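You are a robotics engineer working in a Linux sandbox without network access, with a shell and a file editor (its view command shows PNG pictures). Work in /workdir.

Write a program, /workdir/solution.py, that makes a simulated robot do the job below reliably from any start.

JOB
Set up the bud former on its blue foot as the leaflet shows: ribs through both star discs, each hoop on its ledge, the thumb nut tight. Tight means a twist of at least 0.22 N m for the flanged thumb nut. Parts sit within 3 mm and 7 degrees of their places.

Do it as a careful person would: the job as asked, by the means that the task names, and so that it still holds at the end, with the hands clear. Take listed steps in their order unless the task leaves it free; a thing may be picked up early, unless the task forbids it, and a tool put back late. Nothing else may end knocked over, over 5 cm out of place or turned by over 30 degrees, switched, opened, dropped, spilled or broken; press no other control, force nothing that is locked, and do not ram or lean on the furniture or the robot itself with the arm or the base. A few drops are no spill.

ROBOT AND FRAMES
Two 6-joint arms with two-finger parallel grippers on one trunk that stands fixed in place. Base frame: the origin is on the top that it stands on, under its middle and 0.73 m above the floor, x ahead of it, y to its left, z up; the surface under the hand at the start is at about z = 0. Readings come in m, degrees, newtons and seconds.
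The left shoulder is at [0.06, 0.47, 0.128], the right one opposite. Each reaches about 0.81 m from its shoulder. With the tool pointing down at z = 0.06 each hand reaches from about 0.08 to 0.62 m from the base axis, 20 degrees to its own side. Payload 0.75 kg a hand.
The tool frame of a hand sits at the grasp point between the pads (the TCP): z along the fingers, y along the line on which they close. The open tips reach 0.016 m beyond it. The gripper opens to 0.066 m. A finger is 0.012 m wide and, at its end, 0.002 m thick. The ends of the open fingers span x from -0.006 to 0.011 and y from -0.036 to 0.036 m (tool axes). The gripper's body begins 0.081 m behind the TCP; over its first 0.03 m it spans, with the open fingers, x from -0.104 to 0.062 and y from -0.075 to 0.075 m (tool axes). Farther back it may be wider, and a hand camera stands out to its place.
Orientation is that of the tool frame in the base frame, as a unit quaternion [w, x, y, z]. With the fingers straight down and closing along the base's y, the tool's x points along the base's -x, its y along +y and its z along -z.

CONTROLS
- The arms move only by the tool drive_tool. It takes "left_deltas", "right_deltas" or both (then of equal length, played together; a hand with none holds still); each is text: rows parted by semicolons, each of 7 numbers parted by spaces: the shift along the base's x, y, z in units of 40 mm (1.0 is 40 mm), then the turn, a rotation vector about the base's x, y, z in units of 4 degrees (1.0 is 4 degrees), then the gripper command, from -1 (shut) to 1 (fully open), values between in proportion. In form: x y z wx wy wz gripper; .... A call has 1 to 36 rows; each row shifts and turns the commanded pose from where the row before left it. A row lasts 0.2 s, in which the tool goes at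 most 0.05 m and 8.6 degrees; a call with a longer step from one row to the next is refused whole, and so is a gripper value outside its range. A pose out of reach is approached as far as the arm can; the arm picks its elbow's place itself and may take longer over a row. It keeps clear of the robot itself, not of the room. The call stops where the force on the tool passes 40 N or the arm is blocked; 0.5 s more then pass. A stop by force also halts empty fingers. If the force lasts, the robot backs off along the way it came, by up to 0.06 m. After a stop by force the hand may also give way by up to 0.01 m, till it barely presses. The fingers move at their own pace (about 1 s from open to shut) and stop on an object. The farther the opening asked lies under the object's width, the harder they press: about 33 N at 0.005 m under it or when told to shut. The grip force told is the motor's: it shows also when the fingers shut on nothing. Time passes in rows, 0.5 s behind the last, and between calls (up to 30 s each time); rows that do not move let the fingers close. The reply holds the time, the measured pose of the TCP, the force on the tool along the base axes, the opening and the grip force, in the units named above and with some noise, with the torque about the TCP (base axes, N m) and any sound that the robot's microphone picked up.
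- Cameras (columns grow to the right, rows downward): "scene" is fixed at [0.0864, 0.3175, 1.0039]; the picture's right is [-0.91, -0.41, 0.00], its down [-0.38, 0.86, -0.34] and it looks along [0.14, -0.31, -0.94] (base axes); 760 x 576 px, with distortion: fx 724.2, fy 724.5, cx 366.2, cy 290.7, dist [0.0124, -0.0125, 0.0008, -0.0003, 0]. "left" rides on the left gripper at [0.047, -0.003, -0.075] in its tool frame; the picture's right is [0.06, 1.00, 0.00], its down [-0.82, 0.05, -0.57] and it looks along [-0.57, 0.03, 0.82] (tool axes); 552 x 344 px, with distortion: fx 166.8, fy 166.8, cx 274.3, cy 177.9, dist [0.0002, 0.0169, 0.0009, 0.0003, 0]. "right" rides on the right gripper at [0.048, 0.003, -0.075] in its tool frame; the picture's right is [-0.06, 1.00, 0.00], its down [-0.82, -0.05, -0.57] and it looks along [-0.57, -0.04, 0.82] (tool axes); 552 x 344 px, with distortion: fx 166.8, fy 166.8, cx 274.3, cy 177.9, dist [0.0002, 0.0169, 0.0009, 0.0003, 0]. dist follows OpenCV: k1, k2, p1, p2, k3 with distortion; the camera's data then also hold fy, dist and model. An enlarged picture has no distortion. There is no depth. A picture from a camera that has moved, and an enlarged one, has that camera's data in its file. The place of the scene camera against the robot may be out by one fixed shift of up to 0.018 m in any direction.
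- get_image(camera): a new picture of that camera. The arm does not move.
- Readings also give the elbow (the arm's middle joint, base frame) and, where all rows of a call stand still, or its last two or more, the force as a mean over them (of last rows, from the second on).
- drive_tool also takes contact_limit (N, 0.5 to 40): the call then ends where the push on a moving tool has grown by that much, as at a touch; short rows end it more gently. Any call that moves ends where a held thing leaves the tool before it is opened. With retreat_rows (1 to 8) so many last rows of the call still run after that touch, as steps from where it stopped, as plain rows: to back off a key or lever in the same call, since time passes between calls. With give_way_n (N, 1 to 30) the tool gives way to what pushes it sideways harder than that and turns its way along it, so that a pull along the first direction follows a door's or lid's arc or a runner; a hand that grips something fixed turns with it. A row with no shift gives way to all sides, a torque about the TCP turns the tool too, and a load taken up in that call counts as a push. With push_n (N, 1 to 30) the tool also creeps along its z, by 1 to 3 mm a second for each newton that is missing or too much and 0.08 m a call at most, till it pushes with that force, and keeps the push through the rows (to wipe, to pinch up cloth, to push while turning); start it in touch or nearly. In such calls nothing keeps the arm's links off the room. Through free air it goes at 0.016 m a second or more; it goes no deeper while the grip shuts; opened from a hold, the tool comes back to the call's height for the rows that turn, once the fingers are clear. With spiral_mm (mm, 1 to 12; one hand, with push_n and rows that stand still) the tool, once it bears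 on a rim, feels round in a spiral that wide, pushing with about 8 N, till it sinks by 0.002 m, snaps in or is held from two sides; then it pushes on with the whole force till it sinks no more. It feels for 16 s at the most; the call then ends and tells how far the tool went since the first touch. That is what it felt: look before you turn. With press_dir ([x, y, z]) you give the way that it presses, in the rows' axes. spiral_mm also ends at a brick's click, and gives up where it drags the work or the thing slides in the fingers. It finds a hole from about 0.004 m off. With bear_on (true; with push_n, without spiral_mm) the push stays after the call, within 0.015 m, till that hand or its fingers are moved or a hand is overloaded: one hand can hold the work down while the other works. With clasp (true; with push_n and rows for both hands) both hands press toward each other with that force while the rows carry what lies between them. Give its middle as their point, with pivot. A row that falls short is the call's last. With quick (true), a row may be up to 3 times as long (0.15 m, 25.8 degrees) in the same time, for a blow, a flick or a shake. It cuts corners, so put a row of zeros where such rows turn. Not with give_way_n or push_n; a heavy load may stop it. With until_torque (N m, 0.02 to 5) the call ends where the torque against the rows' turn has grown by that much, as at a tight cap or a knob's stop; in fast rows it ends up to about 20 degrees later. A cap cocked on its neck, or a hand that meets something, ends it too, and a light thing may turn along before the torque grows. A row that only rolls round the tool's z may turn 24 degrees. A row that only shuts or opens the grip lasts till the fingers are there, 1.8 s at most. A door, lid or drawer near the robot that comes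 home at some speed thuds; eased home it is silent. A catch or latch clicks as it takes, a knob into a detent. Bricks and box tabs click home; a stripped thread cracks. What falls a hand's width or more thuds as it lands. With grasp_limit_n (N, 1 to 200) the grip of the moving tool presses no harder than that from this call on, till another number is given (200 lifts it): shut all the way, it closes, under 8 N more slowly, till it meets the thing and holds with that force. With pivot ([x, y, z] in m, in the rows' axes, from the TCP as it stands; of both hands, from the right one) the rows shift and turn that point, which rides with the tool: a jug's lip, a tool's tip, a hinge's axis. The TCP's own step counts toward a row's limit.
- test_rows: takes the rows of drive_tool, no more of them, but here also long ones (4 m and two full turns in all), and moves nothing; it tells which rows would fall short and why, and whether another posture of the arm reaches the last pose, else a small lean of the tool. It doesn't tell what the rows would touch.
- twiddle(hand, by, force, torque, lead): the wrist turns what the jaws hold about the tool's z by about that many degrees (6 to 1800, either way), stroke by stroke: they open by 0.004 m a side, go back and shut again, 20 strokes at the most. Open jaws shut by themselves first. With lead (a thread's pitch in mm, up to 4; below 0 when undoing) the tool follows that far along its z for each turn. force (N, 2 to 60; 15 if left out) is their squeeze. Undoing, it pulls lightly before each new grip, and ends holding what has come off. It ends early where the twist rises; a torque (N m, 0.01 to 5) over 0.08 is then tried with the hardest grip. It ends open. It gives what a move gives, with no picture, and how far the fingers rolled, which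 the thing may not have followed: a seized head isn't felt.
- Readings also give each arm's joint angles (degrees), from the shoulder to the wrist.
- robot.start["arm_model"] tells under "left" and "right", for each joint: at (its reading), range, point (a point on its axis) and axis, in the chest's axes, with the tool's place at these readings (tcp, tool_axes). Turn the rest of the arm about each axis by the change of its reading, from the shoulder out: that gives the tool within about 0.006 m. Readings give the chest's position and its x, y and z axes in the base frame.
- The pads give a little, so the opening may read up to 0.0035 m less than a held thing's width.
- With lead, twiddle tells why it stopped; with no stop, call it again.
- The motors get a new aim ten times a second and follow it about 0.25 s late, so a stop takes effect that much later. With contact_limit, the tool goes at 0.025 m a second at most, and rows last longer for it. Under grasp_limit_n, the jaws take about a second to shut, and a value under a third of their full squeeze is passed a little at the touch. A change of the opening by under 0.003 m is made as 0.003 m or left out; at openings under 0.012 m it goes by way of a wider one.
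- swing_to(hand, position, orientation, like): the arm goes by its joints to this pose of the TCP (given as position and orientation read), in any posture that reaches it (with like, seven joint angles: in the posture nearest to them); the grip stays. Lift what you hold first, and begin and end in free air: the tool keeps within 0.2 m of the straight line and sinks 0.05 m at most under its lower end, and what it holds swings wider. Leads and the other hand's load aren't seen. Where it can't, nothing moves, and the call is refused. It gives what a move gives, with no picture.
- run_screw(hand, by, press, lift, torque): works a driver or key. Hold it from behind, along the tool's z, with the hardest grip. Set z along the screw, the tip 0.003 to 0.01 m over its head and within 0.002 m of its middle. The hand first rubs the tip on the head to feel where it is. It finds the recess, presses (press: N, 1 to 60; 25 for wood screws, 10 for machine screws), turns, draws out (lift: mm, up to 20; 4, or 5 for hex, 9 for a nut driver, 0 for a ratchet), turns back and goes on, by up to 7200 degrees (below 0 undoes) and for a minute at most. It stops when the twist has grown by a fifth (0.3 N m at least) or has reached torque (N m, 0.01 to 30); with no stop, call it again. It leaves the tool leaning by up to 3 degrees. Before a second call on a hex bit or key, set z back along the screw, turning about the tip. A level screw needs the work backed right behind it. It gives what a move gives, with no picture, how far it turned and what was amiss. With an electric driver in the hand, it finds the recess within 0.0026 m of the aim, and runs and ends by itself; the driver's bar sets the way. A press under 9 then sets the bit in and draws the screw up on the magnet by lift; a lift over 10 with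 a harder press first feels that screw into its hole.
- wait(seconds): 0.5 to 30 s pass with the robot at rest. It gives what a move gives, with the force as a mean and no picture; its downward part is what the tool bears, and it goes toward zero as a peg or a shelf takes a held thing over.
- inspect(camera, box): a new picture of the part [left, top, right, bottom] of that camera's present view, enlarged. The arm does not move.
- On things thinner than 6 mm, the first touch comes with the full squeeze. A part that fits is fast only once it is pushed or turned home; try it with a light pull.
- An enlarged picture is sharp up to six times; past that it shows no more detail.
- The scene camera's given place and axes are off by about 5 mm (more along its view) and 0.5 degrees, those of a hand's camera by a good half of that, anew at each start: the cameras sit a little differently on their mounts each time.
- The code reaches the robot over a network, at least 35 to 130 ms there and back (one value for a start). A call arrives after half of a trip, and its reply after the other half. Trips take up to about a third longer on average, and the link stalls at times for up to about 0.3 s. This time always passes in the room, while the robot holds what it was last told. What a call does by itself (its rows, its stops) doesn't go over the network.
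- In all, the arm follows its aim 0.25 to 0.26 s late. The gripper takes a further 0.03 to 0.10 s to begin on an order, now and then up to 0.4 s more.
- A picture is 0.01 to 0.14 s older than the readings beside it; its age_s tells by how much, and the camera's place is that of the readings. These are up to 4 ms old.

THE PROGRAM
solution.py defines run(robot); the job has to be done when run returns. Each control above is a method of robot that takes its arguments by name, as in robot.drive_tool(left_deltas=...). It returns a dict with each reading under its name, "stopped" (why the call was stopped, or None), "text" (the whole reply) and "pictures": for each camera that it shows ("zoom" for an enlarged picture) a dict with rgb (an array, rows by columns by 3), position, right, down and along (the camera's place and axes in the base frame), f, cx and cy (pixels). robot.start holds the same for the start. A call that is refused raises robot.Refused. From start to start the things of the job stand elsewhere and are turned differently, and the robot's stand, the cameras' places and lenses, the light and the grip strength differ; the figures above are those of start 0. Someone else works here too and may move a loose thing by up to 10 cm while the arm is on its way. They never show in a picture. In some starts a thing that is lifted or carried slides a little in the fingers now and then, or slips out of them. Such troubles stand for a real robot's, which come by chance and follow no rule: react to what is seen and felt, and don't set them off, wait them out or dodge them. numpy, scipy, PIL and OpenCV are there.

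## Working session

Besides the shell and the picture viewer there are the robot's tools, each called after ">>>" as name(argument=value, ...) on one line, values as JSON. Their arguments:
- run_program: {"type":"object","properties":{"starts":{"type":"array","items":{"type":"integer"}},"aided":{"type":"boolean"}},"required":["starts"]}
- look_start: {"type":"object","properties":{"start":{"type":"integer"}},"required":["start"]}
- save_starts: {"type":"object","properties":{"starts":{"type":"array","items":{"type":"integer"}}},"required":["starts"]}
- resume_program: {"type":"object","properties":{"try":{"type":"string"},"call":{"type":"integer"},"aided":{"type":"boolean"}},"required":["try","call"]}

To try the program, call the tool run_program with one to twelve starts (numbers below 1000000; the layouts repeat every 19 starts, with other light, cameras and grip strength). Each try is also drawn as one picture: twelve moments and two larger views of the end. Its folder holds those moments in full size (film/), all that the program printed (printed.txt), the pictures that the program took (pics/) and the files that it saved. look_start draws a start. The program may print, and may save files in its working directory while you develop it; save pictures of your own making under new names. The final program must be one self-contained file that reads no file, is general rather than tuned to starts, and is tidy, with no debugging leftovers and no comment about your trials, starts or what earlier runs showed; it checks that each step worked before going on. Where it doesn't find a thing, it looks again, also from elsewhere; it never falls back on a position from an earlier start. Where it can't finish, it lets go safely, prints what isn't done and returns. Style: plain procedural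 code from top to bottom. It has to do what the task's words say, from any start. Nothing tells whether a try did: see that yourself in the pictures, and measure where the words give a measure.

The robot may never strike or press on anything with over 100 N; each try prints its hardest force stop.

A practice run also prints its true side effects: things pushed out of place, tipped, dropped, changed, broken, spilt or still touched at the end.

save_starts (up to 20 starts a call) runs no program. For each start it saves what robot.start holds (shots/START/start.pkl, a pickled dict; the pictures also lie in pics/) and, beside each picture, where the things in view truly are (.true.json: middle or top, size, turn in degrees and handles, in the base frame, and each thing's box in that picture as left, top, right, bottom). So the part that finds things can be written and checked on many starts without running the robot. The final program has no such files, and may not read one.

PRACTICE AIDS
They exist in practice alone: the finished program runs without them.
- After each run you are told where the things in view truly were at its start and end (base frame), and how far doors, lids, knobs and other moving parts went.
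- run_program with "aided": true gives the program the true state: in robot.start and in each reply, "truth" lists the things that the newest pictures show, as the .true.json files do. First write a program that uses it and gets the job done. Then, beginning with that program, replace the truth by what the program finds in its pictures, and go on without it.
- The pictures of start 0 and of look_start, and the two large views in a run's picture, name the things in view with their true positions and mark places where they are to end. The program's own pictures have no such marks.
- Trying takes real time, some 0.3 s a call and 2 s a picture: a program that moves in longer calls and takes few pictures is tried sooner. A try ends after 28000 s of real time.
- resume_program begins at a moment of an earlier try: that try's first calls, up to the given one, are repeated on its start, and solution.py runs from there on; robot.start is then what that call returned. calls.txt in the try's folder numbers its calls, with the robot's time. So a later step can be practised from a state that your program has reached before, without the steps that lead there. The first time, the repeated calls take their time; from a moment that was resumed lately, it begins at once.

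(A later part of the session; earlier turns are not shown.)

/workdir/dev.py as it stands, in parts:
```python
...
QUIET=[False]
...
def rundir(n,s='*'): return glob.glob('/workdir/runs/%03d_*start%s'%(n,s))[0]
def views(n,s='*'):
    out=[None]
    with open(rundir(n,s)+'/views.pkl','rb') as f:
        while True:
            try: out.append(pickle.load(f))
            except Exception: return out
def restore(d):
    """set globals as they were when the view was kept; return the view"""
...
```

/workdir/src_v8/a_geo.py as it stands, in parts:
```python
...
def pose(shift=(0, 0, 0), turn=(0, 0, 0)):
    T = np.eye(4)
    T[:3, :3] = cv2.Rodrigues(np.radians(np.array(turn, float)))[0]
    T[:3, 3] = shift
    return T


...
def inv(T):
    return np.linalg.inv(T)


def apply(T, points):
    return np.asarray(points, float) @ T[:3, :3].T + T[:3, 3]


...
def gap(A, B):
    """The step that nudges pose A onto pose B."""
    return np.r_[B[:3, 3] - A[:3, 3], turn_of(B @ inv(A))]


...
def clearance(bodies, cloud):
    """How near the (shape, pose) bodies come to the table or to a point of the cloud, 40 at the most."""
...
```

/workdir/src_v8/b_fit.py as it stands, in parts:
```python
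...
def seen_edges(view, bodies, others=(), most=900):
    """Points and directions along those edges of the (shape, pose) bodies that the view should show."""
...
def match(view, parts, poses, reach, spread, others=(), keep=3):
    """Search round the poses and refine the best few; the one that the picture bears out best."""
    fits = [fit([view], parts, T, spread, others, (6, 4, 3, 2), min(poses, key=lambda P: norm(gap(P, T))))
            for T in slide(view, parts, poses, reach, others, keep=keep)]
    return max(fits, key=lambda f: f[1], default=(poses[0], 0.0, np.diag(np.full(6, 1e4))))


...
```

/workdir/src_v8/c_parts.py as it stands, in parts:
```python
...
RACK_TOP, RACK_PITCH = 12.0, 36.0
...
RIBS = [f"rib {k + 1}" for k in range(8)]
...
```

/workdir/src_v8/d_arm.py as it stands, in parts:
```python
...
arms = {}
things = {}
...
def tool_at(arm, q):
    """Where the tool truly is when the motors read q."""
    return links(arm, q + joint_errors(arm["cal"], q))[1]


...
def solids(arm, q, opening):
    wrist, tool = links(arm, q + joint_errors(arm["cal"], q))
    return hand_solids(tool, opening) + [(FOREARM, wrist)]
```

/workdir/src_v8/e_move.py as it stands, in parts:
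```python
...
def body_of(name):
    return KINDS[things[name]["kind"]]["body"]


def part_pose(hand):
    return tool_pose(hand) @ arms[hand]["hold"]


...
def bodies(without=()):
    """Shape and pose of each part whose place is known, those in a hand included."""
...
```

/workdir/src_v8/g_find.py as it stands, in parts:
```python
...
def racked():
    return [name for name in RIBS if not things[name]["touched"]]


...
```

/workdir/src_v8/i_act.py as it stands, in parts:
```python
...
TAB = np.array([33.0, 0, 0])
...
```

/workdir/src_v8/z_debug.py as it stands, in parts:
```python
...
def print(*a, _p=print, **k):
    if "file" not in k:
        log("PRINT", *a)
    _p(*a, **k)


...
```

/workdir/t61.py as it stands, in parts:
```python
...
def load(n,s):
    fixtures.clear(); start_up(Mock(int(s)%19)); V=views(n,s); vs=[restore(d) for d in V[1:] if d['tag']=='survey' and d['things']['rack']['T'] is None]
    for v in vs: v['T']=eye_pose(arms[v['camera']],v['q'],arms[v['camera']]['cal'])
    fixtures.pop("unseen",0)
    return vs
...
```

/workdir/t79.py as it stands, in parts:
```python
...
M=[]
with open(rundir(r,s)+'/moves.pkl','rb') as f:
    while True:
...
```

```bash
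cd /workdir && cat src/f_look.py; cat src/d_arm.py | sed -n 1,109p
```

```text
# ---------------------------------------------------------------- cameras and calibration

def eye_pose(arm, q, cal):
    return links(arm, q + joint_errors(cal, q))[1] @ pose(cal[6:9], cal[9:12]) @ arm["mount"]


def picture(camera, points, margin=0):
    """A new view, enlarged to the points and a margin of millimetres round them."""
    whole = dict(state["lenses"][camera])
    if camera in arms:
        whole["T"] = eye_pose(arms[camera], joints_now(camera), arms[camera]["cal"])
    size = np.array(whole["rgb"].shape[1::-1])
    points = np.vstack([np.array(points) + margin * s * whole["T"][:3, k] for s in (-1, 1) for k in (0, 1)])
    uv = np.clip(project(whole, points), 0, size)
    span = np.round(size * np.clip((np.ptp(uv, axis=0) / size).max(), 1 / 6, 1))
    corner = np.clip(np.round((uv.min(0) + uv.max(0) - span) / 2), 0, size - span)
    state["readings"].update(state["robot"].inspect(camera=camera, box=[int(v) for v in [*corner, *corner + span]]))
    view = dict(make_view(state["readings"]["pictures"]["zoom"]), T=whole["T"])
    view["fingers"] = [b for hand in arms for b in solids(arms[hand], joints_now(hand), opening_now(hand))[:2 if hand == camera else 4]]
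    if camera in arms:
        view.update(q=joints_now(camera), T=eye_pose(arms[camera], joints_now(camera), arms[camera]["cal"]))
    return view


def sight_fingers(hand):
    """Note where the camera sees the point between its own fingertips."""
    arm, T = arms[hand], tool_pose(hand)
    view = dict(picture(hand, apply(T, block(-15, 15, -45, 45, -10, 18))), fingers=())
    parts = [(body, pose((0, side * (opening_now(hand) + 1) / 2, 0))) for side, body in FINGERS.items()]
    T, share, _ = match(view, parts, [T], 40, (3, 3, 3, 0.3, 0.3, 0.3))
    log("tips", share, apply(inv(tool_pose(hand)) @ T, FINGERTIPS) - FINGERTIPS)
    if share > 0.75:
        arm["tips"].append(apply(arm["mount"] @ inv(view["T"]) @ T, FINGERTIPS))


def calibrate(hand, view, T, cov):
    """Add a sighting of the foot, and fit both arms' calibration and the foot's place to all sightings so far."""
    cov = cov + np.diag(np.square([0.3, 0.3, 0.3, 0.08, 0.08, 0.08]))
    state["sightings"].append((hand, view["q"], inv(view["T"]) @ T, np.linalg.cholesky(np.linalg.inv(cov)).T))
    spread = np.tile([3, 1, 1, 4, 3, 3, 3, 3, 3, 0.3, 0.3, 0.3, 0.4, 0.4, 0.4, 0.6], 2)
    F = things["foot"]["T"]

    def misses(x):
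        foot, cal = pose((x[32], x[33], 0), (0, 0, x[34])), dict(zip(arms, (x[:16], x[16:32])))
        each = [weight @ gap(foot, eye_pose(arms[h], q, cal[h]) @ seen) for h, q, seen, weight in state["sightings"]]
        each += [2 * (apply(pose(cal[h][6:9], cal[h][9:12]), tips) - FINGERTIPS) for h in arms for tips in arms[h]["tips"]]
        return np.concatenate([x[:32] / spread, (x[32:34] - F[:2, 3]) / 100] + [m / (1 + m @ m / 25) ** 0.25 for m in each])

    x = least_squares(misses, np.r_[arms["left"]["cal"], arms["right"]["cal"], F[:2, 3], azimuth(F[:3, 0])], max_nfev=8).x
    arms["left"]["cal"], arms["right"]["cal"], things["foot"]["T"] = x[:16], x[16:32], pose((x[32], x[33], 0), (0, 0, x[34]))
    view["T"] = eye_pose(arms[hand], view["q"], arms[hand]["cal"])
    log("cal", hand, len(state["sightings"]), x[32:], gap(things["foot"]["T"], view["T"] @ state["sightings"][-1][2]), arms[hand]["cal"])


def gazing(arm, target, distance, turn, tilt, roll=0):
    """The tool's pose whose camera looks at the target: turned from the arm's own side, tilted from above, and rolled."""
    gaze = spin(azimuth(target - arm["shoulder"]) + turn) @ pose(turn=(0, 180 - tilt, 0)) @ spin(roll)
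    return pose(target) @ gaze @ pose((0, 0, -distance), (0, 10, 0)) @ pose(-arm["mount"][:3, 3])


def vantage(hand, target, distance, turn=0, tilt=40, roll=0):
    """A free posture whose camera looks at the target about as asked."""
    arm, cloud, options = arms[hand], obstacles(hand), []
    for far, a, b in product((1, 1.15, 1.3), range(-60, 61, 20), (-20, -10, 0, 10, 20, 30)):
        q = joints_to(arm, gazing(arm, target, far * distance, turn + a, tilt + b, roll))
        options.append((strain(arm, q) + 8 * (far - 1) + abs(a) / 30 + abs(b) / 15, q))
    for cost, q in sorted(options, key=cheapness):
        if cost < np.inf and room(hand, q, cloud) > 25:
            return q
    raise Trouble(f"the {hand} hand finds no place to look from")


def table_grid(spacing):
    """Places on that part of the table where the parts of the kit may lie."""
    back = fixtures["leaflet"][1][0, 3]
    return np.array([(x, y, 0) for x in np.arange(spacing / 2, back + 40, spacing) for y in np.arange(spacing / 2 - 320, 520, spacing)])


def sight_foot_roughly(hand):
    """The first sighting, while the hand's true direction is unknown: the foot is the large blue patch."""
    F = things["foot"]["T"]
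    view = picture(hand, [F[:3, 3]], 170)
    red, green, blue = cv2.GaussianBlur(view["rgb"], (0, 0), 2).astype(np.float32).transpose(2, 0, 1)
    mask = ((blue > 1.25 * red + 5) & (blue > green)).astype(np.float32)
    places = table_grid(6)
    plate = np.array([(x, y, PLATE_TOP) for r in (30, 50, 68) for x, y in circle(r, 12)])
    cover = sample(mask, project(view, places[:, None] + plate)).mean(1)
    place = places[cover >= 0.9 * cover.max()].mean(0)
    poses = [pose(place + far * unit(place - view["T"][:3, 3]), (0, 0, azimuth(F[:3, 0]) + a))
             for far in (-30, -15, 0, 15, 30) for a in range(-20, 21, 5)]
    T, share, _ = match(view, [(body_of("foot"), SAME)], poses, 25, (20, 20, 20, 5, 5, 5), keep=6)
    if not state["sightings"] and cover.max() > 0.3:
        things["foot"]["T"] = pose(place, (0, 0, azimuth(T[:3, 0])))
    return view, T, share


def calibrate_hand(hand):
    """Look at the foot from several sides, since the readings are off by some degrees. Returns the views."""
    foot, views = [(body_of("foot"), SAME)], []
    set_jaws(hand, FULL_OPENING)
    for turn, tilt, roll in 2 * [(0, 30, 0), (45, 40, 0), (45, 40, 45), (0, 60, 0), (-45, 40, -45), (-45, 40, 0), (0, 30, 60), (0, 30, -60)]:
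        F = things["foot"]["T"]
        travel(hand, vantage(hand, F[:3, 3] + 50 * Z, 290 if views else 400, turn, tilt, roll))
        sight_fingers(hand)
        if views:
            view = picture(hand, [F[:3, 3] + 10 * Z, F[:3, 3] + 110 * Z], 80)
            T, share, _ = match(view, foot, [F @ spin(a) for a in (-4, -2, 0, 2, 4)], 60, (12, 12, 12, 3, 3, 3), keep=5)
        else:
            view, T, share = sight_foot_roughly(hand)
        keep("cal", view, share=share, T=T)
        if share > 0.5:
            calibrate(hand, view, *fit([view], foot, T, (20, 20, 20, 5, 5, 5), (), (3, 2, 2))[::2])
            views.append(view)
        if len(views) == 7:
            return views
    raise Trouble(f"the {hand} camera does not find the foot")


# ---------------------------------------------------------------- the arms' geometry

# Joints: the waist's azimuth, the upper arm's lean, the elbow's bend, and the wrist's roll, pitch and twist.
LOWEST = np.array([-125, -40, 8, -150, 16, -163])
HIGHEST = np.array([125, 78, 152, 150, 122, 163])
FRICTION = np.array([0.19, 0.67, 0.3, 0.2, 0.27, 0.25])
SAG = np.array([0, -0.95, -0.45, -0.4, -0.15, 0])
AIM_DOUBT = np.diag(np.square([8, 8, 10, 1.5, 1.5, 1.5]))
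ROW_GRAIN = np.array([0.1, 0.1, 0.1, 0.01, 0.01, 0.01])
FULL_OPENING = 66.0
FINGERTIPS = np.array([2.5, 0, 16])


def finger_shape(side):
    cuts = [prism(np.array([(x0, y0), (x1, y0), (x1, y1), (x0, y1)]) * (1, side), z, z)
            for x0, x1, y0, y1, z in ((-2.6, 7.6, 0, 1.7, 16), (-19.5, 16.4, 4.8, 21.8, -29.4), (-31, 31, 7, 30, -48), (-31, 31, 9, 31, -81))]
    return shape([np.vstack(cuts[:2]), np.vstack(cuts[1:])], 3)


FINGERS = {side: finger_shape(side) for side in (1, -1)}
GRIPPER = shape([block(-36, 36, -79, 79, -138, -77), block(-112, 66, -31, 31, -145, -72), block(-48, 48, -48, 48, -235, -135)], 4)
FOREARM = shape([block(-50, 50, -50, 50, -330, 30)], 8)

state = {}
arms = {}
things = {}
fixtures = {}
chance = np.random.default_rng(0)


def make_arm(model, chest):
    """An arm's size, and its calibration: joint offsets, the camera's offset on its mount, and the joints' sag."""
    point, tcp = np.array(model["point"]) * 1000, np.array(model["tcp"]) * 1000
    return dict(shoulder=point[1] + np.array(chest) * 1000, upper=norm(point[3] - point[1]), fore=norm(point[5] - point[3]),
                hand=norm(tcp - point[5]), cal=np.zeros(16), tips=[], doubt=AIM_DOUBT,
                grip=1.0, load=None, hold=SAME, width=FULL_OPENING)


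def links(arm, q):
    """Poses of the forearm at the wrist and of the tool."""
    elbow = pose(arm["shoulder"], (0, 0, q[0])) @ pose(turn=(0, q[1], 0)) @ pose((0, 0, arm["upper"]), (0, q[2], 0))
    wrist = elbow @ pose((0, 0, arm["fore"]), (0, 0, q[3]))
    return wrist, wrist @ pose(turn=(0, q[4], 0)) @ pose((0, 0, arm["hand"]), (0, 0, q[5]))


def joints_for(arm, T):
    """Elbow-up joint angles that put the tool at T; the arm is stretched where T is out of reach."""
    d = T[:3, 3] - arm["hand"] * T[:3, 2] - arm["shoulder"]
    a, b = arm["upper"], arm["fore"]
    c = min(max(norm(d), 50), a + b - 1e-3)
    bend = np.degrees(np.arccos((c * c - a * a - b * b) / (2 * a * b)))
    lean = np.degrees(np.arccos(unit(d)[2]) - np.arccos((a * a + c * c - b * b) / (2 * a * c)))
    W = (spin(azimuth(d)) @ pose(turn=(0, lean + bend, 0)))[:3, :3].T @ T[:3, :3]
    return np.array([azimuth(d), lean, bend, azimuth(W[:, 2]), tilt_of(W), azimuth(W[2] * (-1, 1, 0))])


def leverage(q):
    """How hard the arm's weight pulls on each joint, as a share of the most that it can."""
    lean, fore, roll, pitch = np.radians([q[1], q[1] + q[2], q[3], q[4]])
    return np.array([0, np.sin(lean), np.sin(fore), -np.sin(fore) * np.sin(roll) * np.sin(pitch),
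                     np.sin(fore) * np.cos(roll) * np.cos(pitch) + np.cos(fore) * np.sin(pitch), 0])


def joint_errors(cal, q):
    """How far the joints truly are from what their motors read: a fixed offset and a sag under weight."""
    return cal[:6] + np.r_[0, cal[12:], 0] * leverage(q)


def tool_at(arm, q):
    """Where the tool truly is when the motors read q."""
    return links(arm, q + joint_errors(arm["cal"], q))[1]


def joints_to(arm, T):
    """What the motors must read for the tool to be truly at T."""
    q = joints_for(arm, T)
    return q - joint_errors(arm["cal"], q - arm["cal"][:6])


def eased(arm, T, slack):
    """The pose T; where the arm would be near full stretch, tipped toward the shoulder by up to the slack."""
    reach = T[:3, 3] - arm["hand"] * T[:3, 2] - arm["shoulder"]
    axis, excess = np.cross(T[:3, 2], unit(reach)), norm(reach) + 3 * (1 + slack) - arm["upper"] - arm["fore"]
    return nudged(T, np.r_[0, 0, 0, unit(axis) * min(slack, np.degrees(excess / arm["hand"] / norm(axis)))]) if excess > 0 else T


def backed(arm, T, far):
    """The tool drawn back from the pose T."""
    return eased(arm, T @ pose(-far * Z), far / 10)


def strain(arm, q):
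    """How awkward a posture is; endless beyond the joints' ranges or with the elbow out to the side of the table."""
    spare = np.minimum(q - LOWEST, HIGHEST - q)
    sideways = arm["upper"] * np.sin(np.radians(q[1] - 11)) * np.sin(np.radians(q[0])) * np.sign(arm["shoulder"][1])
    if spare.min() < -2.5 * bool(arm["load"]) or sideways > 60 + 10 * bool(arm["load"]):
        return np.inf
    return np.exp(-spare / 12).sum() + 32 * np.exp(-spare[2] / 6) + (q[3] / 120) ** 2


def hand_solids(tool, opening):
    return [(body, tool @ pose((0, side * opening / 2, 0))) for side, body in FINGERS.items()] + [(GRIPPER, tool)]


def solids(arm, q, opening):
    wrist, tool = links(arm, q + joint_errors(arm["cal"], q))
    return hand_solids(tool, opening) + [(FOREARM, wrist)]
```

```bash
cd /workdir && cat > t81.py <<'EOF'
from dev import *
QUIET[0]=True
for arg in sys.argv[1:]:
    n,s=arg.split(':'); V=views(int(n),s); out=[]
    seen=set()
    for i,d in enumerate(V):
        if d and d['tag']=='sight' and d['info']['name'] in RIBS and d['info']['name'] not in seen:
            nm=d['info']['name']; h=[h for h in d['arms'] if d['arms'][h]['load']==nm]
            if not h: continue
            seen.add(nm); v=restore(d); k=RIBS.index(nm)
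            if things['rack']['T'] is None: continue
            grp=[g for g in ['rack']+racked() if things[g]['T'] is not None]; T=things['rack']['T']
            parts=[(body_of(g),inv(T)@things[g]['T']) for g in grp]; oth=bodies(grp)
            # rack from the rib as seen at the grasp
            R0=V[i-1]['info']['T']; R1=part_pose(h[0])
            tab=apply(R0,TAB); sock=apply(T,TAB+(0,k*RACK_PITCH,0))
            D=pose((tab-sock)*(1,1,0))@T
            P,a,_=match(v,parts,[D],12,(2,2,1,0.4,0.4,0.7),oth)
            up=apply(R1,TAB)-tab; S=D@pose(TAB+(0,k*RACK_PITCH,0))
            poses=[pose(up)@S@pose(turn=(x,0,0))@inv(S)@D for x in range(-12,13,2)]
            Q,b,_=match(v,parts,poses,12,(2,2,3,1,1,1),oth)
            ne=len(seen_edges(v,[(bb,D@pp) for bb,pp in parts],oth+v['fingers'])[0])
            out.append('%s:%.2f/%.2f n%d%s'%(nm[-1],a,b,ne,'***' if b>a else ''))
    print(arg,' '.join(out),flush=True)
EOF
(python3 t81.py 33:166 33:169 33:157 33:158 33:160 33:163 33:167 33:171 30:152 30:153 30:154 30:155 > t81a.txt 2>&1 &) ; python3 t81.py 30:156 30:161 30:168 30:170 29:136 29:140 29:142 29:143 29:145 29:146 29:149 29:151; sleep 20; cat t81a.txt
```

```text
30:156 8:0.82/0.53 n762 7:0.80/0.46 n654 6:0.91/0.48 n265 5:0.82/0.32 n900 4:0.86/0.37 n656 3:0.81/0.37 n798 2:0.78/0.43 n757 1:0.89/0.56 n900
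30:161 8:0.93/0.47 n435 7:0.86/0.33 n612 6:0.84/0.32 n709 5:0.87/0.43 n862 4:0.79/0.47 n895 3:0.84/0.37 n822 2:0.80/0.50 n751 1:0.84/0.46 n642
30:168 
30:170 8:0.95/0.46 n405 7:0.82/0.33 n582 6:0.84/0.40 n824 5:0.84/0.30 n900 4:0.86/0.31 n805 3:0.84/0.34 n775 2:0.84/0.42 n673 1:0.81/0.54 n749
29:136 8:0.95/0.49 n426 7:0.82/0.35 n573 6:0.86/0.36 n659 5:0.88/0.43 n717 4:0.84/0.49 n785 3:0.79/0.32 n843 2:0.79/0.50 n900 1:0.81/0.40 n614
29:140 8:0.90/0.33 n413 7:0.92/0.44 n344 6:0.81/0.44 n762 5:0.83/0.35 n836 4:0.95/0.45 n302 3:0.82/0.34 n900 2:0.74/0.34 n821 1:0.74/0.41 n639
29:142 8:0.90/0.51 n240 7:0.83/0.38 n705 6:0.78/0.34 n727 5:0.83/0.50 n806 4:0.78/0.49 n780 3:0.83/0.48 n844 2:0.74/0.40 n663 1:0.89/0.58 n552
29:143 8:0.77/0.47 n869 7:0.75/0.40 n900 6:0.81/0.58 n673 5:0.75/0.43 n900 4:0.78/0.26 n900 3:0.69/0.28 n900 2:0.80/0.32 n140 1:0.86/0.33 n495
29:145 8:0.79/0.52 n717 7:0.82/0.36 n808 6:0.85/0.43 n462 5:0.83/0.35 n900 4:0.81/0.36 n900 3:0.92/0.55 n187 2:0.82/0.38 n606 1:0.81/0.49 n605
29:146 8:0.91/0.42 n417 7:0.78/0.35 n548 6:0.77/0.42 n900 5:0.82/0.25 n900 4:0.94/0.31 n628 3:0.81/0.33 n900 2:0.86/0.40 n640 1:0.83/0.55 n598
29:149 8:0.89/0.42 n320 7:0.84/0.38 n612 6:0.82/0.47 n673 5:0.91/0.44 n290 4:0.84/0.37 n900 3:0.86/0.36 n667 2:0.78/0.44 n623 1:0.78/0.43 n394
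29:151 8:0.85/0.48 n233 6:0.80/0.37 n50 7:0.79/0.38 n592 5:0.41/0.41 n197*** 3:0.71/0.40 n900 2:0.60/0.32 n769 1:0.44/0.41 n629
33:166 8:0.26/0.69 n669***
33:169 8:0.30/0.65 n244*** 6:0.45/0.34 n818 5:0.41/0.28 n900 3:0.41/0.27 n900 4:0.19/0.18 n412 2:0.21/0.35 n408***
33:157 8:0.86/0.43 n404 7:0.81/0.32 n545 6:0.85/0.48 n704 5:0.80/0.33 n827 4:0.83/0.50 n900 3:0.83/0.39 n800 2:0.80/0.47 n807 1:0.82/0.40 n655
33:158 8:0.88/0.39 n397 7:0.89/0.32 n551 6:0.84/0.42 n746 5:0.83/0.33 n900 4:0.93/0.37 n550 3:0.82/0.44 n900 2:0.86/0.38 n774 1:0.77/0.38 n715
33:160 8:0.86/0.48 n622 7:0.80/0.30 n484 6:0.84/0.34 n818 5:0.82/0.36 n900 4:0.78/0.33 n897 3:0.84/0.32 n739 2:0.77/0.43 n799 1:0.78/0.36 n621
33:163 
33:167 8:0.80/0.40 n691 7:0.78/0.37 n653 6:0.90/0.47 n591 5:0.83/0.34 n900 4:0.76/0.38 n900 3:0.80/0.36 n819 2:0.89/0.42 n830 1:0.88/0.49 n636
33:171 8:0.97/0.50 n428 7:0.82/0.28 n651 6:0.83/0.50 n900 5:0.84/0.42 n900 4:0.93/0.29 n584 3:0.84/0.39 n900 2:0.81/0.36 n745 1:0.76/0.36 n641
30:152 8:0.92/0.47 n439 7:0.90/0.41 n234 6:0.82/0.57 n824 5:0.80/0.33 n900 4:0.88/0.32 n653 3:0.79/0.35 n900 2:0.84/0.42 n704 1:0.79/0.44 n649
30:153 8:0.81/0.42 n658 7:0.83/0.30 n600 6:0.78/0.41 n540 5:0.85/0.43 n714 4:0.75/0.36 n750 3:0.84/0.31 n768 2:0.79/0.49 n668 1:0.71/0.32 n607
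30:154 8:0.81/0.47 n697 7:0.79/0.38 n523 6:0.83/0.36 n722 5:0.83/0.39 n742 4:0.85/0.47 n900 3:0.80/0.38 n798 2:0.85/0.45 n900 1:0.92/0.47 n786
30:155 8:0.93/0.38 n449 7:0.81/0.28 n431 6:0.83/0.38 n699 5:0.87/0.44 n565 4:0.86/0.39 n900 3:0.82/0.27 n779 2:0.85/0.53 n814 1:0.75/0.41 n690
```

```bash
cd /workdir && cat > t82.py <<'EOF'
from dev import *
QUIET[0]=True
def moves(n,s):
    out=[]
    with open(rundir(n,s)+'/moves.pkl','rb') as f:
        while True:
            try: out.append(pickle.load(f))
            except Exception: return out
for arg in sys.argv[1:]:
    n,s=arg.split(':'); M=moves(int(n),s); V=views(int(n),s)
    i=next((i for i,m in enumerate(M) if m['load'] in RIBS),None)
    if i is None: continue
    j=next(i for i,d in enumerate(V) if d and d['tag']=='sight' and any(a['load'] in RIBS for a in d['arms'].values()))
    restore(V[j]); m=M[i]; arm=arms[m['hand']]; R0=V[j-1]['info']['T']
    A,B=[tool_at(arm,q) for q in (m['before'],m['after'])]; C=tool_at(arm,M[i-1]['after'])
    H=arm['hold']; rk=things['rack']['T']
    f=lambda T: apply(inv(rk)@T@H,TAB)-TAB-(0,RIBS.index(m['load'])*36,0)
    print(arg,m['load'],m['hand'],'tab0',f(A),'drift',f(B)-f(A),'tilt',rk[:3,:3].T@gap(rk,A@H)[3:],rk[:3,:3].T@gap(A,B)[3:],'F',np.round(M[i-1]['force']),np.round(m['force']))
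EOF
python3 t82.py 33:166 33:169 33:157 33:158 33:160 33:167 33:171 30:152 30:153 30:154 30:155 30:156 30:161 30:170 29:136 29:140 29:142 29:143 29:145 29:146 29:149 29:151; grep -E "racked|PRINT" runs/029_start151/log.txt | cut -c1-150 | head -20
```

```text
33:166 rib 8 left tab0 [ 0.84 -1.23  0.14] drift [-2.06 -2.96 26.69] tilt [-0.69  0.5  -0.62] [-0.86  0.71  0.52] F [ 9. -4.  2.] [ 2. -1. -4.]
33:169 rib 8 left tab0 [-2.49 -1.23  1.54] drift [-1.23 -0.24 24.7 ] tilt [-4.82  4.63  0.14] [-0.62  0.55  0.03] F [ 3. -3. -1.] [ 6. -3. -3.]
33:157 rib 8 left tab0 [-0.44  2.12  1.3 ] drift [-0.66 -1.27 31.42] tilt [0.01 0.67 4.33] [ 0.01  0.01 -0.3 ] F [ 2. -1. -0.] [ 0.  0. -1.]
33:158 rib 8 left tab0 [ 0.27  2.11 -2.16] drift [-0.44  0.79 32.94] tilt [0.19 0.97 0.13] [ 0.11 -0.02 -0.34] F [ 0. -1. -2.] [-7.  3. -5.]
33:160 rib 8 left tab0 [-2.44  1.07 -0.26] drift [-0.82 -0.51 32.31] tilt [ 0.16 -0.09  0.24] [ 0.01 -0.01  0.14] F [-1. -0. -1.] [-2. -0. -2.]
33:167 rib 8 left tab0 [ 0.17  1.41 -1.15] drift [-1.36 -1.3  32.38] tilt [ 0.22  0.44 -0.17] [-0.2   0.22  0.26] F [ 6. -3. -0.] [-9.  4. -6.]
33:171 rib 8 left tab0 [-0.22  1.18  1.  ] drift [-0.2  -1.43 31.43] tilt [ 0.21  0.24 -0.68] [-0.09  0.05 -0.4 ] F [-1.  1. -2.] [-2. -0. -2.]
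30:152 rib 8 left tab0 [ 0.58 -1.87 -0.95] drift [-1.03 -0.04 29.77] tilt [0.01 0.46 0.55] [-0.15  0.23  0.04] F [ 4. -2. -1.] [11. -4.  1.]
30:153 rib 8 left tab0 [-0.63  1.51  0.93] drift [-0.56 -0.11 30.51] tilt [5.19 4.72 0.15] [-0.15 -0.01 -0.1 ] F [-1.  0. -2.] [-0.  0. -1.]
30:154 rib 8 left tab0 [-1.06  0.81 -0.22] drift [ 0.24 -0.1  32.59] tilt [0.2  0.12 0.1 ] [ 0.02 -0.11 -0.18] F [-6.  1. -4.] [ 3. -1.  1.]
30:155 rib 8 left tab0 [-2.19 -0.02 -0.98] drift [-0.97 -0.93 32.54] tilt [-0.04  0.62  0.19] [-0.06  0.04 -0.03] F [-0. -2. -1.] [ 4. -1.  0.]
30:156 rib 8 left tab0 [-1.07 -1.    0.83] drift [-0.04  1.56 32.44] tilt [-0.17 -0.09 -0.51] [ 0.26 -0.04  0.11] F [-3.  2. -4.] [10. -4.  4.]
30:161 rib 8 left tab0 [-0.23  1.    0.25] drift [-0.3  -0.27 31.6 ] tilt [0.   0.27 0.37] [-0.02 -0.11 -0.1 ] F [-2.  0. -3.] [ 2. -2. -1.]
30:170 rib 8 left tab0 [-0.47  2.59 -1.83] drift [-0.46 -0.76 33.11] tilt [ 0.23  0.38 -0.6 ] [-0.15  0.12 -0.24] F [ 7. -2.  1.] [ 6. -2.  1.]
29:136 rib 8 left tab0 [-2.4  -0.2  -0.92] drift [-0.97 -0.43 30.65] tilt [-0.04 -0.14 -0.32] [-0.    0.18 -0.2 ] F [ 1. -0. -2.] [-5.  4. -4.]
29:140 rib 8 left tab0 [ 1.97  2.74 -0.16] drift [-0.94 -1.15 32.26] tilt [-0.06 -0.04  1.8 ] [ 0.08 -0.01 -0.13] F [ 3. -2. -1.] [-4.  2. -4.]
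29:142 rib 8 left tab0 [-2.35  1.01 -0.4 ] drift [ 0.24 -0.51 31.6 ] tilt [0.15 0.36 0.04] [-0.16 -0.04 -0.02] F [ 1. -1. -1.] [ 3. -2. -2.]
29:143 rib 8 left tab0 [-2.07 -1.2   1.31] drift [-0.84 -0.64 32.37] tilt [-0.07 -0.03 -0.16] [-0.1   0.07 -0.02] F [-12.   5.  -6.] [-10.   4.  -5.]
29:145 rib 8 left tab0 [-0.77  1.27  0.94] drift [-1.04 -1.6  32.29] tilt [0.1  0.23 1.46] [ 0.05 -0.09  0.16] F [ 1. -0. -1.] [-7.  4. -6.]
29:146 rib 8 left tab0 [ 1.51 -0.14  0.22] drift [-0.43 -0.95 32.35] tilt [-0.16 -0.17  0.01] [-0.03 -0.03  0.04] F [ 2. -2. -2.] [-1. -1. -1.]
29:149 rib 8 left tab0 [-5.73 -1.36 -1.53] drift [-0.86 -0.17 33.1 ] tilt [0.1  0.16 0.04] [0.14 0.25 0.02] F [ 0.  1. -3.] [10. -2.  1.]
29:151 rib 8 left tab0 [ 2.24 -0.21 -1.16] drift [ 0.04 -1.02 32.54] tilt [ 0.15  0.22 -0.13] [-0.2  -0.05  0.03] F [-9.  2. -3.] [-9.  4. -3.]
 573.0  693 PRINT Mishap: the rib does not go into the wide disc
 716.4  954 PRINT Mishap: the left arm does not reach that far
 756.9 1014 PRINT Mishap: the rib 8 is not where it was
1124.4 1716 PRINT Mishap: the rib does not go into the wide disc
1312.4 2002 PRINT Mishap: the rib 4 is not where it was
1604.2 2474 PRINT Mishap: the rib 1 is not in its place
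1656.8 2563 PRINT Mishap: the left hand was stopped: stopped in row 9 (left hand): the force on the tool passed its limit at 51 N (the readings are fr
1669.1 2583 PRINT     find_foot(hand)
```

```bash
cd /workdir && for r in runs/02[89]_* runs/030_* runs/033_*; do echo -n "$(basename $r) "; grep -m1 " rack \[" $r/log.txt | cut -c13-100 | tr '\n' ' '; grep " racked " $r/log.txt | head -8 | awk '{printf "%s/%s ", $4,$5}'; echo; done | sed 's/0\././g' | cut -c1-190
```

```text
028_start114 rack [.19 .18 .76 .8  .81 .82 .8  .76 .74 .73 .41 .29] 
028_start121 rack [.12 .11 .21 .29 .21 .25 .22 .24 .21 .27 .15 .18] 
028_start122 rack [.44 .23 .78 .77 .77 .77 .75 .76 .78 .75 .19 .33] 
028_start124 rack [.23 .35 .74 .61 .61 .69 .74 .74 .71 .66 .43 .35] 
028_start126 rack [.27 .26 .78 .75 .73 .7  .65 .73 .81 .76 .41 .32] 
028_start127 rack [.21 .21 .73 .63 .7  .75 .75 .72 .64 .71 .26 .39] 
028_start130 rack [.2  .23 .68 .82 .76 .83 .73 .68 .71 .64 .22 .31] 
028_start132 rack [.14 .17 .79 .77 .79 .78 .71 .78 .75 .68 .44 .55] 
029_start136 rack [.2  .3  .74 .8  .82 .77 .72 .74 .79 .73 .13 .14] 
029_start140 rack [.17 .22 .78 .69 .72 .75 .71 .69 .71 .73 .27 .3 ] 
029_start142 rack [.3  .26 .88 .79 .75 .78 .83 .85 .81 .67 .27 .25] 
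029_start143 rack [.18 .3  .7  .62 .58 .69 .73 .71 .74 .61 .39 .37] 
029_start145 rack [.21 .38 .87 .81 .83 .77 .75 .79 .83 .81 .43 .36] 
029_start146 rack [.23 .18 .65 .72 .72 .78 .74 .69 .68 .69 .29 .43] 
029_start149 rack [.25 .27 .66 .84 .78 .81 .77 .67 .77 .74 .25 .44] 
029_start151 rack [.17 .17 .76 .75 .73 .73 .7  .73 .72 .63 .33 .46] 
030_start152 rack [.21 .26 .77 .79 .77 .83 .77 .75 .73 .66 .4  .29] .94/.94 .93/.93 .88/.88 .88/.88 .88/.88 .87/.87 .89/.89 .86/.86 
030_start153 rack [.19 .2  .73 .72 .8  .79 .81 .65 .79 .76 .17 .18] .27/.93 .73/.73 .95/.95 .78/.79 .95/.95 .67/.75 .97/.97 .84/.84 
030_start154 rack [.29 .31 .74 .81 .78 .71 .75 .76 .78 .77 .21 .17] .95/.95 .92/.92 .94/.94 .89/.89 .96/.96 .9/.9 .82/.82 .94/.94 
030_start155 rack [.29 .27 .75 .77 .79 .8  .72 .74 .72 .71 .21 .2 ] .89/.9 .91/.91 .89/.89 .91/.91 .94/.94 .92/.92 .94/.94 .88/.9 
030_start156 rack [.3  .29 .82 .85 .82 .7  .75 .73 .77 .68 .34 .46] .96/.96 .93/.93 .8/.8 .98/.98 .83/.83 .84/.84 .94/.94 .96/.96 
030_start161 rack [.31 .34 .87 .82 .64 .84 .83 .84 .81 .65 .17 .24] .99/.99 .93/.93 .94/.94 .83/.83 .92/.92 .98/.98 .97/.97 .96/.96 
030_start168 rack [.23 .27 .67 .85 .78 .83 .74 .68 .8  .74 .28 .45] 
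030_start170 rack [.17 .26 .84 .72 .75 .75 .76 .72 .74 .73 .3  .48] .99/.99 .92/.92 .91/.91 .9/.9 .9/.9 .92/.92 .83/.83 .88/.88 
033_start157 rack [.44 .26 .83 .86 .63 .81 .78 .79 .75 .71 .24 .19] .85/.85 .95/.95 .85/.85 .88/.88 .75/.75 .97/.97 .8/.8 .93/.93 
033_start158 rack [.23 .25 .79 .81 .74 .75 .78 .74 .74 .8  .33 .25] .98/.98 .87/.87 .91/.91 .88/.88 .93/.93 .9/.9 .92/.92 .79/.85 
033_start160 rack [.43 .25 .79 .8  .75 .77 .76 .79 .79 .77 .19 .38] .99/.99 .93/.93 .89/.89 .97/.97 .81/.81 .94/.94 .89/.89 .92/.99 
033_start163 rack [.29 .23 .8  .8  .69 .76 .83 .79 .68 .68 .32 .27] 
033_start166 rack [.22 .27 .7  .76 .68 .73 .74 .71 .73 .73 .24 .31] 1.0/1.0 .3/.43 .45/.53 .57/.61 .79/.84 
033_start167 rack [.25 .18 .76 .72 .76 .76 .69 .67 .77 .8  .35 .46] .97/.97 .89/.9 .94/.94 .9/.9 .94/.94 .93/.93 .93/.93 .98/.98 
033_start169 rack [.2  .22 .8  .78 .8  .71 .77 .71 .78 .74 .22 .44] .38/.95 .43/.52 .34/.36 .43/.94 .41/.46 .41/.41 .93/.93 .47/.83 
033_start171 rack [.23 .29 .8  .81 .79 .81 .81 .74 .74 .7  .36 .29] .98/.98 .86/.86 .85/.85 .98/.98 .9/.9 .96/.96 .85/.86 .86/.92 
```

```bash
cd /workdir && cat > t83.py <<'EOF'
from dev import *
QUIET[0]=True
def moves(n,s):
    out=[]
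    with open(rundir(n,s)+'/moves.pkl','rb') as f:
        while True:
            try: out.append(pickle.load(f))
            except Exception: return out
for arg in sys.argv[1:]:
    n,s=arg.split(':'); M=moves(int(n),s); V=views(int(n),s)
    j=next(i for i,d in enumerate(V) if d and d['tag']=='sight' and d['info']['name'] in RIBS)
    restore(V[j]); t1=V[j]['readings']['clock']
    cloud=np.vstack([apply(things[r]['T'],body_of(r)['skin']) for r in ['rib 8']])
    out=[]
    for m in M:
        if m['clock']>t1+0.1: break
        arm=arms[m['hand']]
        best=(99,None)
        for k,q in enumerate(m['path']):
            for b,sol in enumerate(solids(arm,q,40 if m['clock']<t1-1 else 16)):
                best=min(best,(clearance([sol],cloud),(k,len(m['path']),b)),key=cheapness)
        if best[0]<28: out.append('%.0f:%s %s %.0f %s'%(m['clock'],m['hand'][0],m['load'],best[0],best[1]))
    print(arg,out)
EOF
python3 t83.py 33:169 30:153 33:166 33:157 33:158 30:152 30:154 30:155
```

```text
33:169 ['194:l None 21 (10, 11, 2)', '197:l None 12 (7, 8, 2)', '201:l short sleeve 12 (0, 10, 2)', '264:l None 22 (42, 44, 2)', '268:l None 22 (11, 12, 2)', '270:l None 21 (7, 8, 1)', '272:l None 20 (0, 4, 1)', '274:l None 21 (4, 5, 1)', '279:l wide disc 22 (0, 10, 1)', '405:l None 21 (7, 8, 1)', '406:l None 22 (0, 4, 1)', '408:l None 21 (3, 4, 1)', '413:l narrow disc 20 (0, 10, 1)', '463:l None 8 (19, 20, 2)', '466:l None 8 (0, 10, 2)', '468:l None 6 (6, 8, 2)', '470:l None 7 (0, 3, 2)', '472:l None 6 (2, 4, 2)', '476:l narrow disc 7 (0, 10, 2)', '483:l narrow disc 11 (0, 24, 2)', '510:l None 23 (16, 24, 0)']
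30:153 ['203:r None 19 (11, 12, 2)', '204:r None 18 (0, 4, 2)', '206:r None 19 (3, 4, 2)', '208:r None 16 (0, 4, 2)', '210:r None 19 (3, 4, 2)', '212:r None 18 (0, 4, 2)', '214:r None 19 (3, 4, 2)', '217:r None 11 (7, 8, 2)', '218:r None 9 (0, 4, 2)', '220:r None 11 (3, 4, 2)', '222:r None 9 (0, 4, 2)', '224:r None 11 (3, 4, 2)', '226:r None 8 (0, 4, 2)', '228:r None 11 (3, 4, 2)', '230:r None 10 (0, 4, 2)', '232:r None 11 (3, 4, 2)', '233:r None 10 (0, 4, 2)', '235:r None 11 (4, 5, 2)', '240:r short sleeve 9 (0, 10, 2)', '317:l None 23 (7, 8, 0)', '319:l None 23 (0, 4, 0)', '321:l None 23 (4, 5, 0)', '325:l wide disc 23 (0, 10, 1)', '384:l None 17 (11, 12, 0)', '386:l None 5 (6, 7, 0)', '388:l None 6 (0, 4, 0)', '390:l None 5 (3, 4, 0)', '393:l None 6 (0, 2, 0)', '398:l None 6 (0, 13, 0)', '443:l None 26 (29, 30, 2)', '447:l None 14 (12, 13, 2)', '450:l None 3 (7, 8, 1)', '454:l wide disc 6 (0, 10, 1)', '465:l wide disc 19 (0, 42, 2)', '498:l None 24 (23, 24, 2)', '502:l None 22 (0, 12, 2)', '505:l None 25 (0, 7, 2)', '509:l long sleeve 28 (9, 10, 2)', '515:l long sleeve 28 (0, 22, 2)', '549:l None 25 (9, 25, 1)', '556:l None 23 (6, 7, 0)', '561:l narrow disc 23 (0, 10, 1)', '598:l None 26 (17, 18, 0)']
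33:166 ['198:l None 20 (10, 11, 2)', '200:l None 11 (7, 8, 2)', '204:l short sleeve 12 (0, 10, 2)', '262:l None 25 (39, 45, 2)', '268:l None 21 (7, 8, 1)', '270:l None 22 (0, 4, 1)', '272:l None 21 (3, 4, 1)', '276:l wide disc 22 (0, 10, 1)', '392:l None 24 (16, 29, 0)', '396:l None 21 (11, 12, 2)', '399:l None 16 (7, 8, 2)', '400:l None 16 (0, 4, 2)', '402:l None 16 (3, 4, 2)', '404:l None 16 (0, 4, 2)', '406:l None 16 (4, 5, 2)', '408:l None 17 (0, 4, 2)', '410:l None 16 (4, 5, 2)', '412:l None 16 (0, 4, 2)', '414:l None 16 (3, 4, 2)', '416:l None 16 (0, 4, 2)', '418:l None 16 (4, 5, 2)', '422:l narrow disc 16 (4, 10, 2)', '458:l None 26 (21, 22, 0)']
33:157 ['200:r None 20 (11, 12, 2)', '203:r None 11 (7, 8, 2)', '204:r None 9 (0, 4, 2)', '206:r None 11 (3, 4, 2)', '208:r None 10 (0, 4, 2)', '210:r None 11 (3, 4, 2)', '212:r None 9 (0, 4, 2)', '214:r None 11 (4, 5, 2)', '216:r None 8 (0, 4, 2)', '218:r None 11 (3, 4, 2)', '222:r short sleeve 10 (0, 10, 2)', '292:l None 20 (7, 8, 0)', '294:l None 20 (0, 4, 0)', '296:l None 20 (4, 5, 0)', '298:l None 19 (0, 4, 0)', '300:l None 20 (4, 5, 0)', '305:l wide disc 20 (0, 10, 0)', '368:l None 4 (17, 18, 0)', '370:l None -2 (3, 4, 0)', '374:l None -2 (11, 12, 0)', '376:l None -1 (0, 5, 0)', '377:l None 8 (0, 2, 0)', '382:l None 8 (0, 13, 0)', '424:l None 17 (10, 11, 1)', '427:l None 2 (6, 7, 1)', '429:l None -2 (5, 6, 1)', '434:l wide disc 0 (0, 10, 1)', '506:r None 24 (6, 7, 0)', '510:r long sleeve 24 (0, 9, 0)', '570:l None 19 (6, 7, 1)', '575:l narrow disc 20 (0, 10, 0)', '582:l narrow disc 24 (14, 29, 1)', '611:l None 22 (15, 24, 0)']
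33:158 ['195:r None 20 (10, 11, 2)', '198:r None 9 (7, 8, 2)', '200:r None 8 (0, 4, 2)', '202:r None 9 (4, 5, 2)', '204:r None 8 (0, 4, 2)', '206:r None 9 (4, 5, 2)', '210:r short sleeve 9 (0, 10, 2)', '279:l None 19 (7, 8, 0)', '284:l wide disc 18 (0, 10, 0)', '389:l None 20 (6, 7, 1)', '394:l narrow disc 20 (0, 10, 1)', '451:r None 19 (11, 12, 1)', '454:r None 2 (6, 7, 1)', '456:r None -2 (6, 7, 1)', '460:r narrow disc 2 (0, 10, 1)', '509:l None 27 (23, 24, 0)']
30:152 ['199:r None 20 (11, 12, 2)', '202:r None 10 (6, 7, 2)', '206:r short sleeve 10 (0, 10, 2)', '275:l None 22 (6, 7, 0)', '280:l wide disc 21 (0, 10, 1)', '394:l None 23 (7, 8, 1)', '399:l narrow disc 23 (0, 10, 1)', '434:l None 25 (13, 20, 0)']
30:154 ['201:l None 19 (11, 12, 2)', '204:l None 10 (6, 7, 2)', '206:l None 8 (0, 4, 2)', '208:l None 10 (4, 5, 2)', '212:l short sleeve 9 (0, 10, 2)', '274:l None 14 (35, 38, 2)', '278:l None 15 (0, 13, 2)', '280:l None 14 (0, 8, 2)', '285:l wide disc 16 (0, 10, 2)', '298:l wide disc 15 (4, 46, 2)', '357:r None 28 (6, 7, 2)', '425:l None 22 (6, 7, 1)', '430:l narrow disc 23 (0, 10, 1)', '436:l narrow disc 24 (14, 26, 1)', '465:l None 26 (18, 19, 1)']
30:155 ['199:l None 20 (10, 11, 2)', '200:l None 18 (0, 4, 2)', '202:l None 20 (3, 4, 2)', '204:l None 18 (0, 4, 2)', '206:l None 20 (3, 4, 2)', '208:l None 12 (6, 7, 2)', '210:l None 10 (0, 4, 2)', '212:l None 12 (3, 4, 2)', '216:l short sleeve 10 (0, 10, 2)', '275:l None 21 (4, 12, 2)', '278:l None 21 (0, 8, 2)', '282:l wide disc 22 (0, 10, 2)', '294:l wide disc 21 (2, 45, 2)', '407:l None 25 (7, 8, 1)', '412:l narrow disc 25 (0, 10, 0)', '444:l None 27 (17, 18, 0)']
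```

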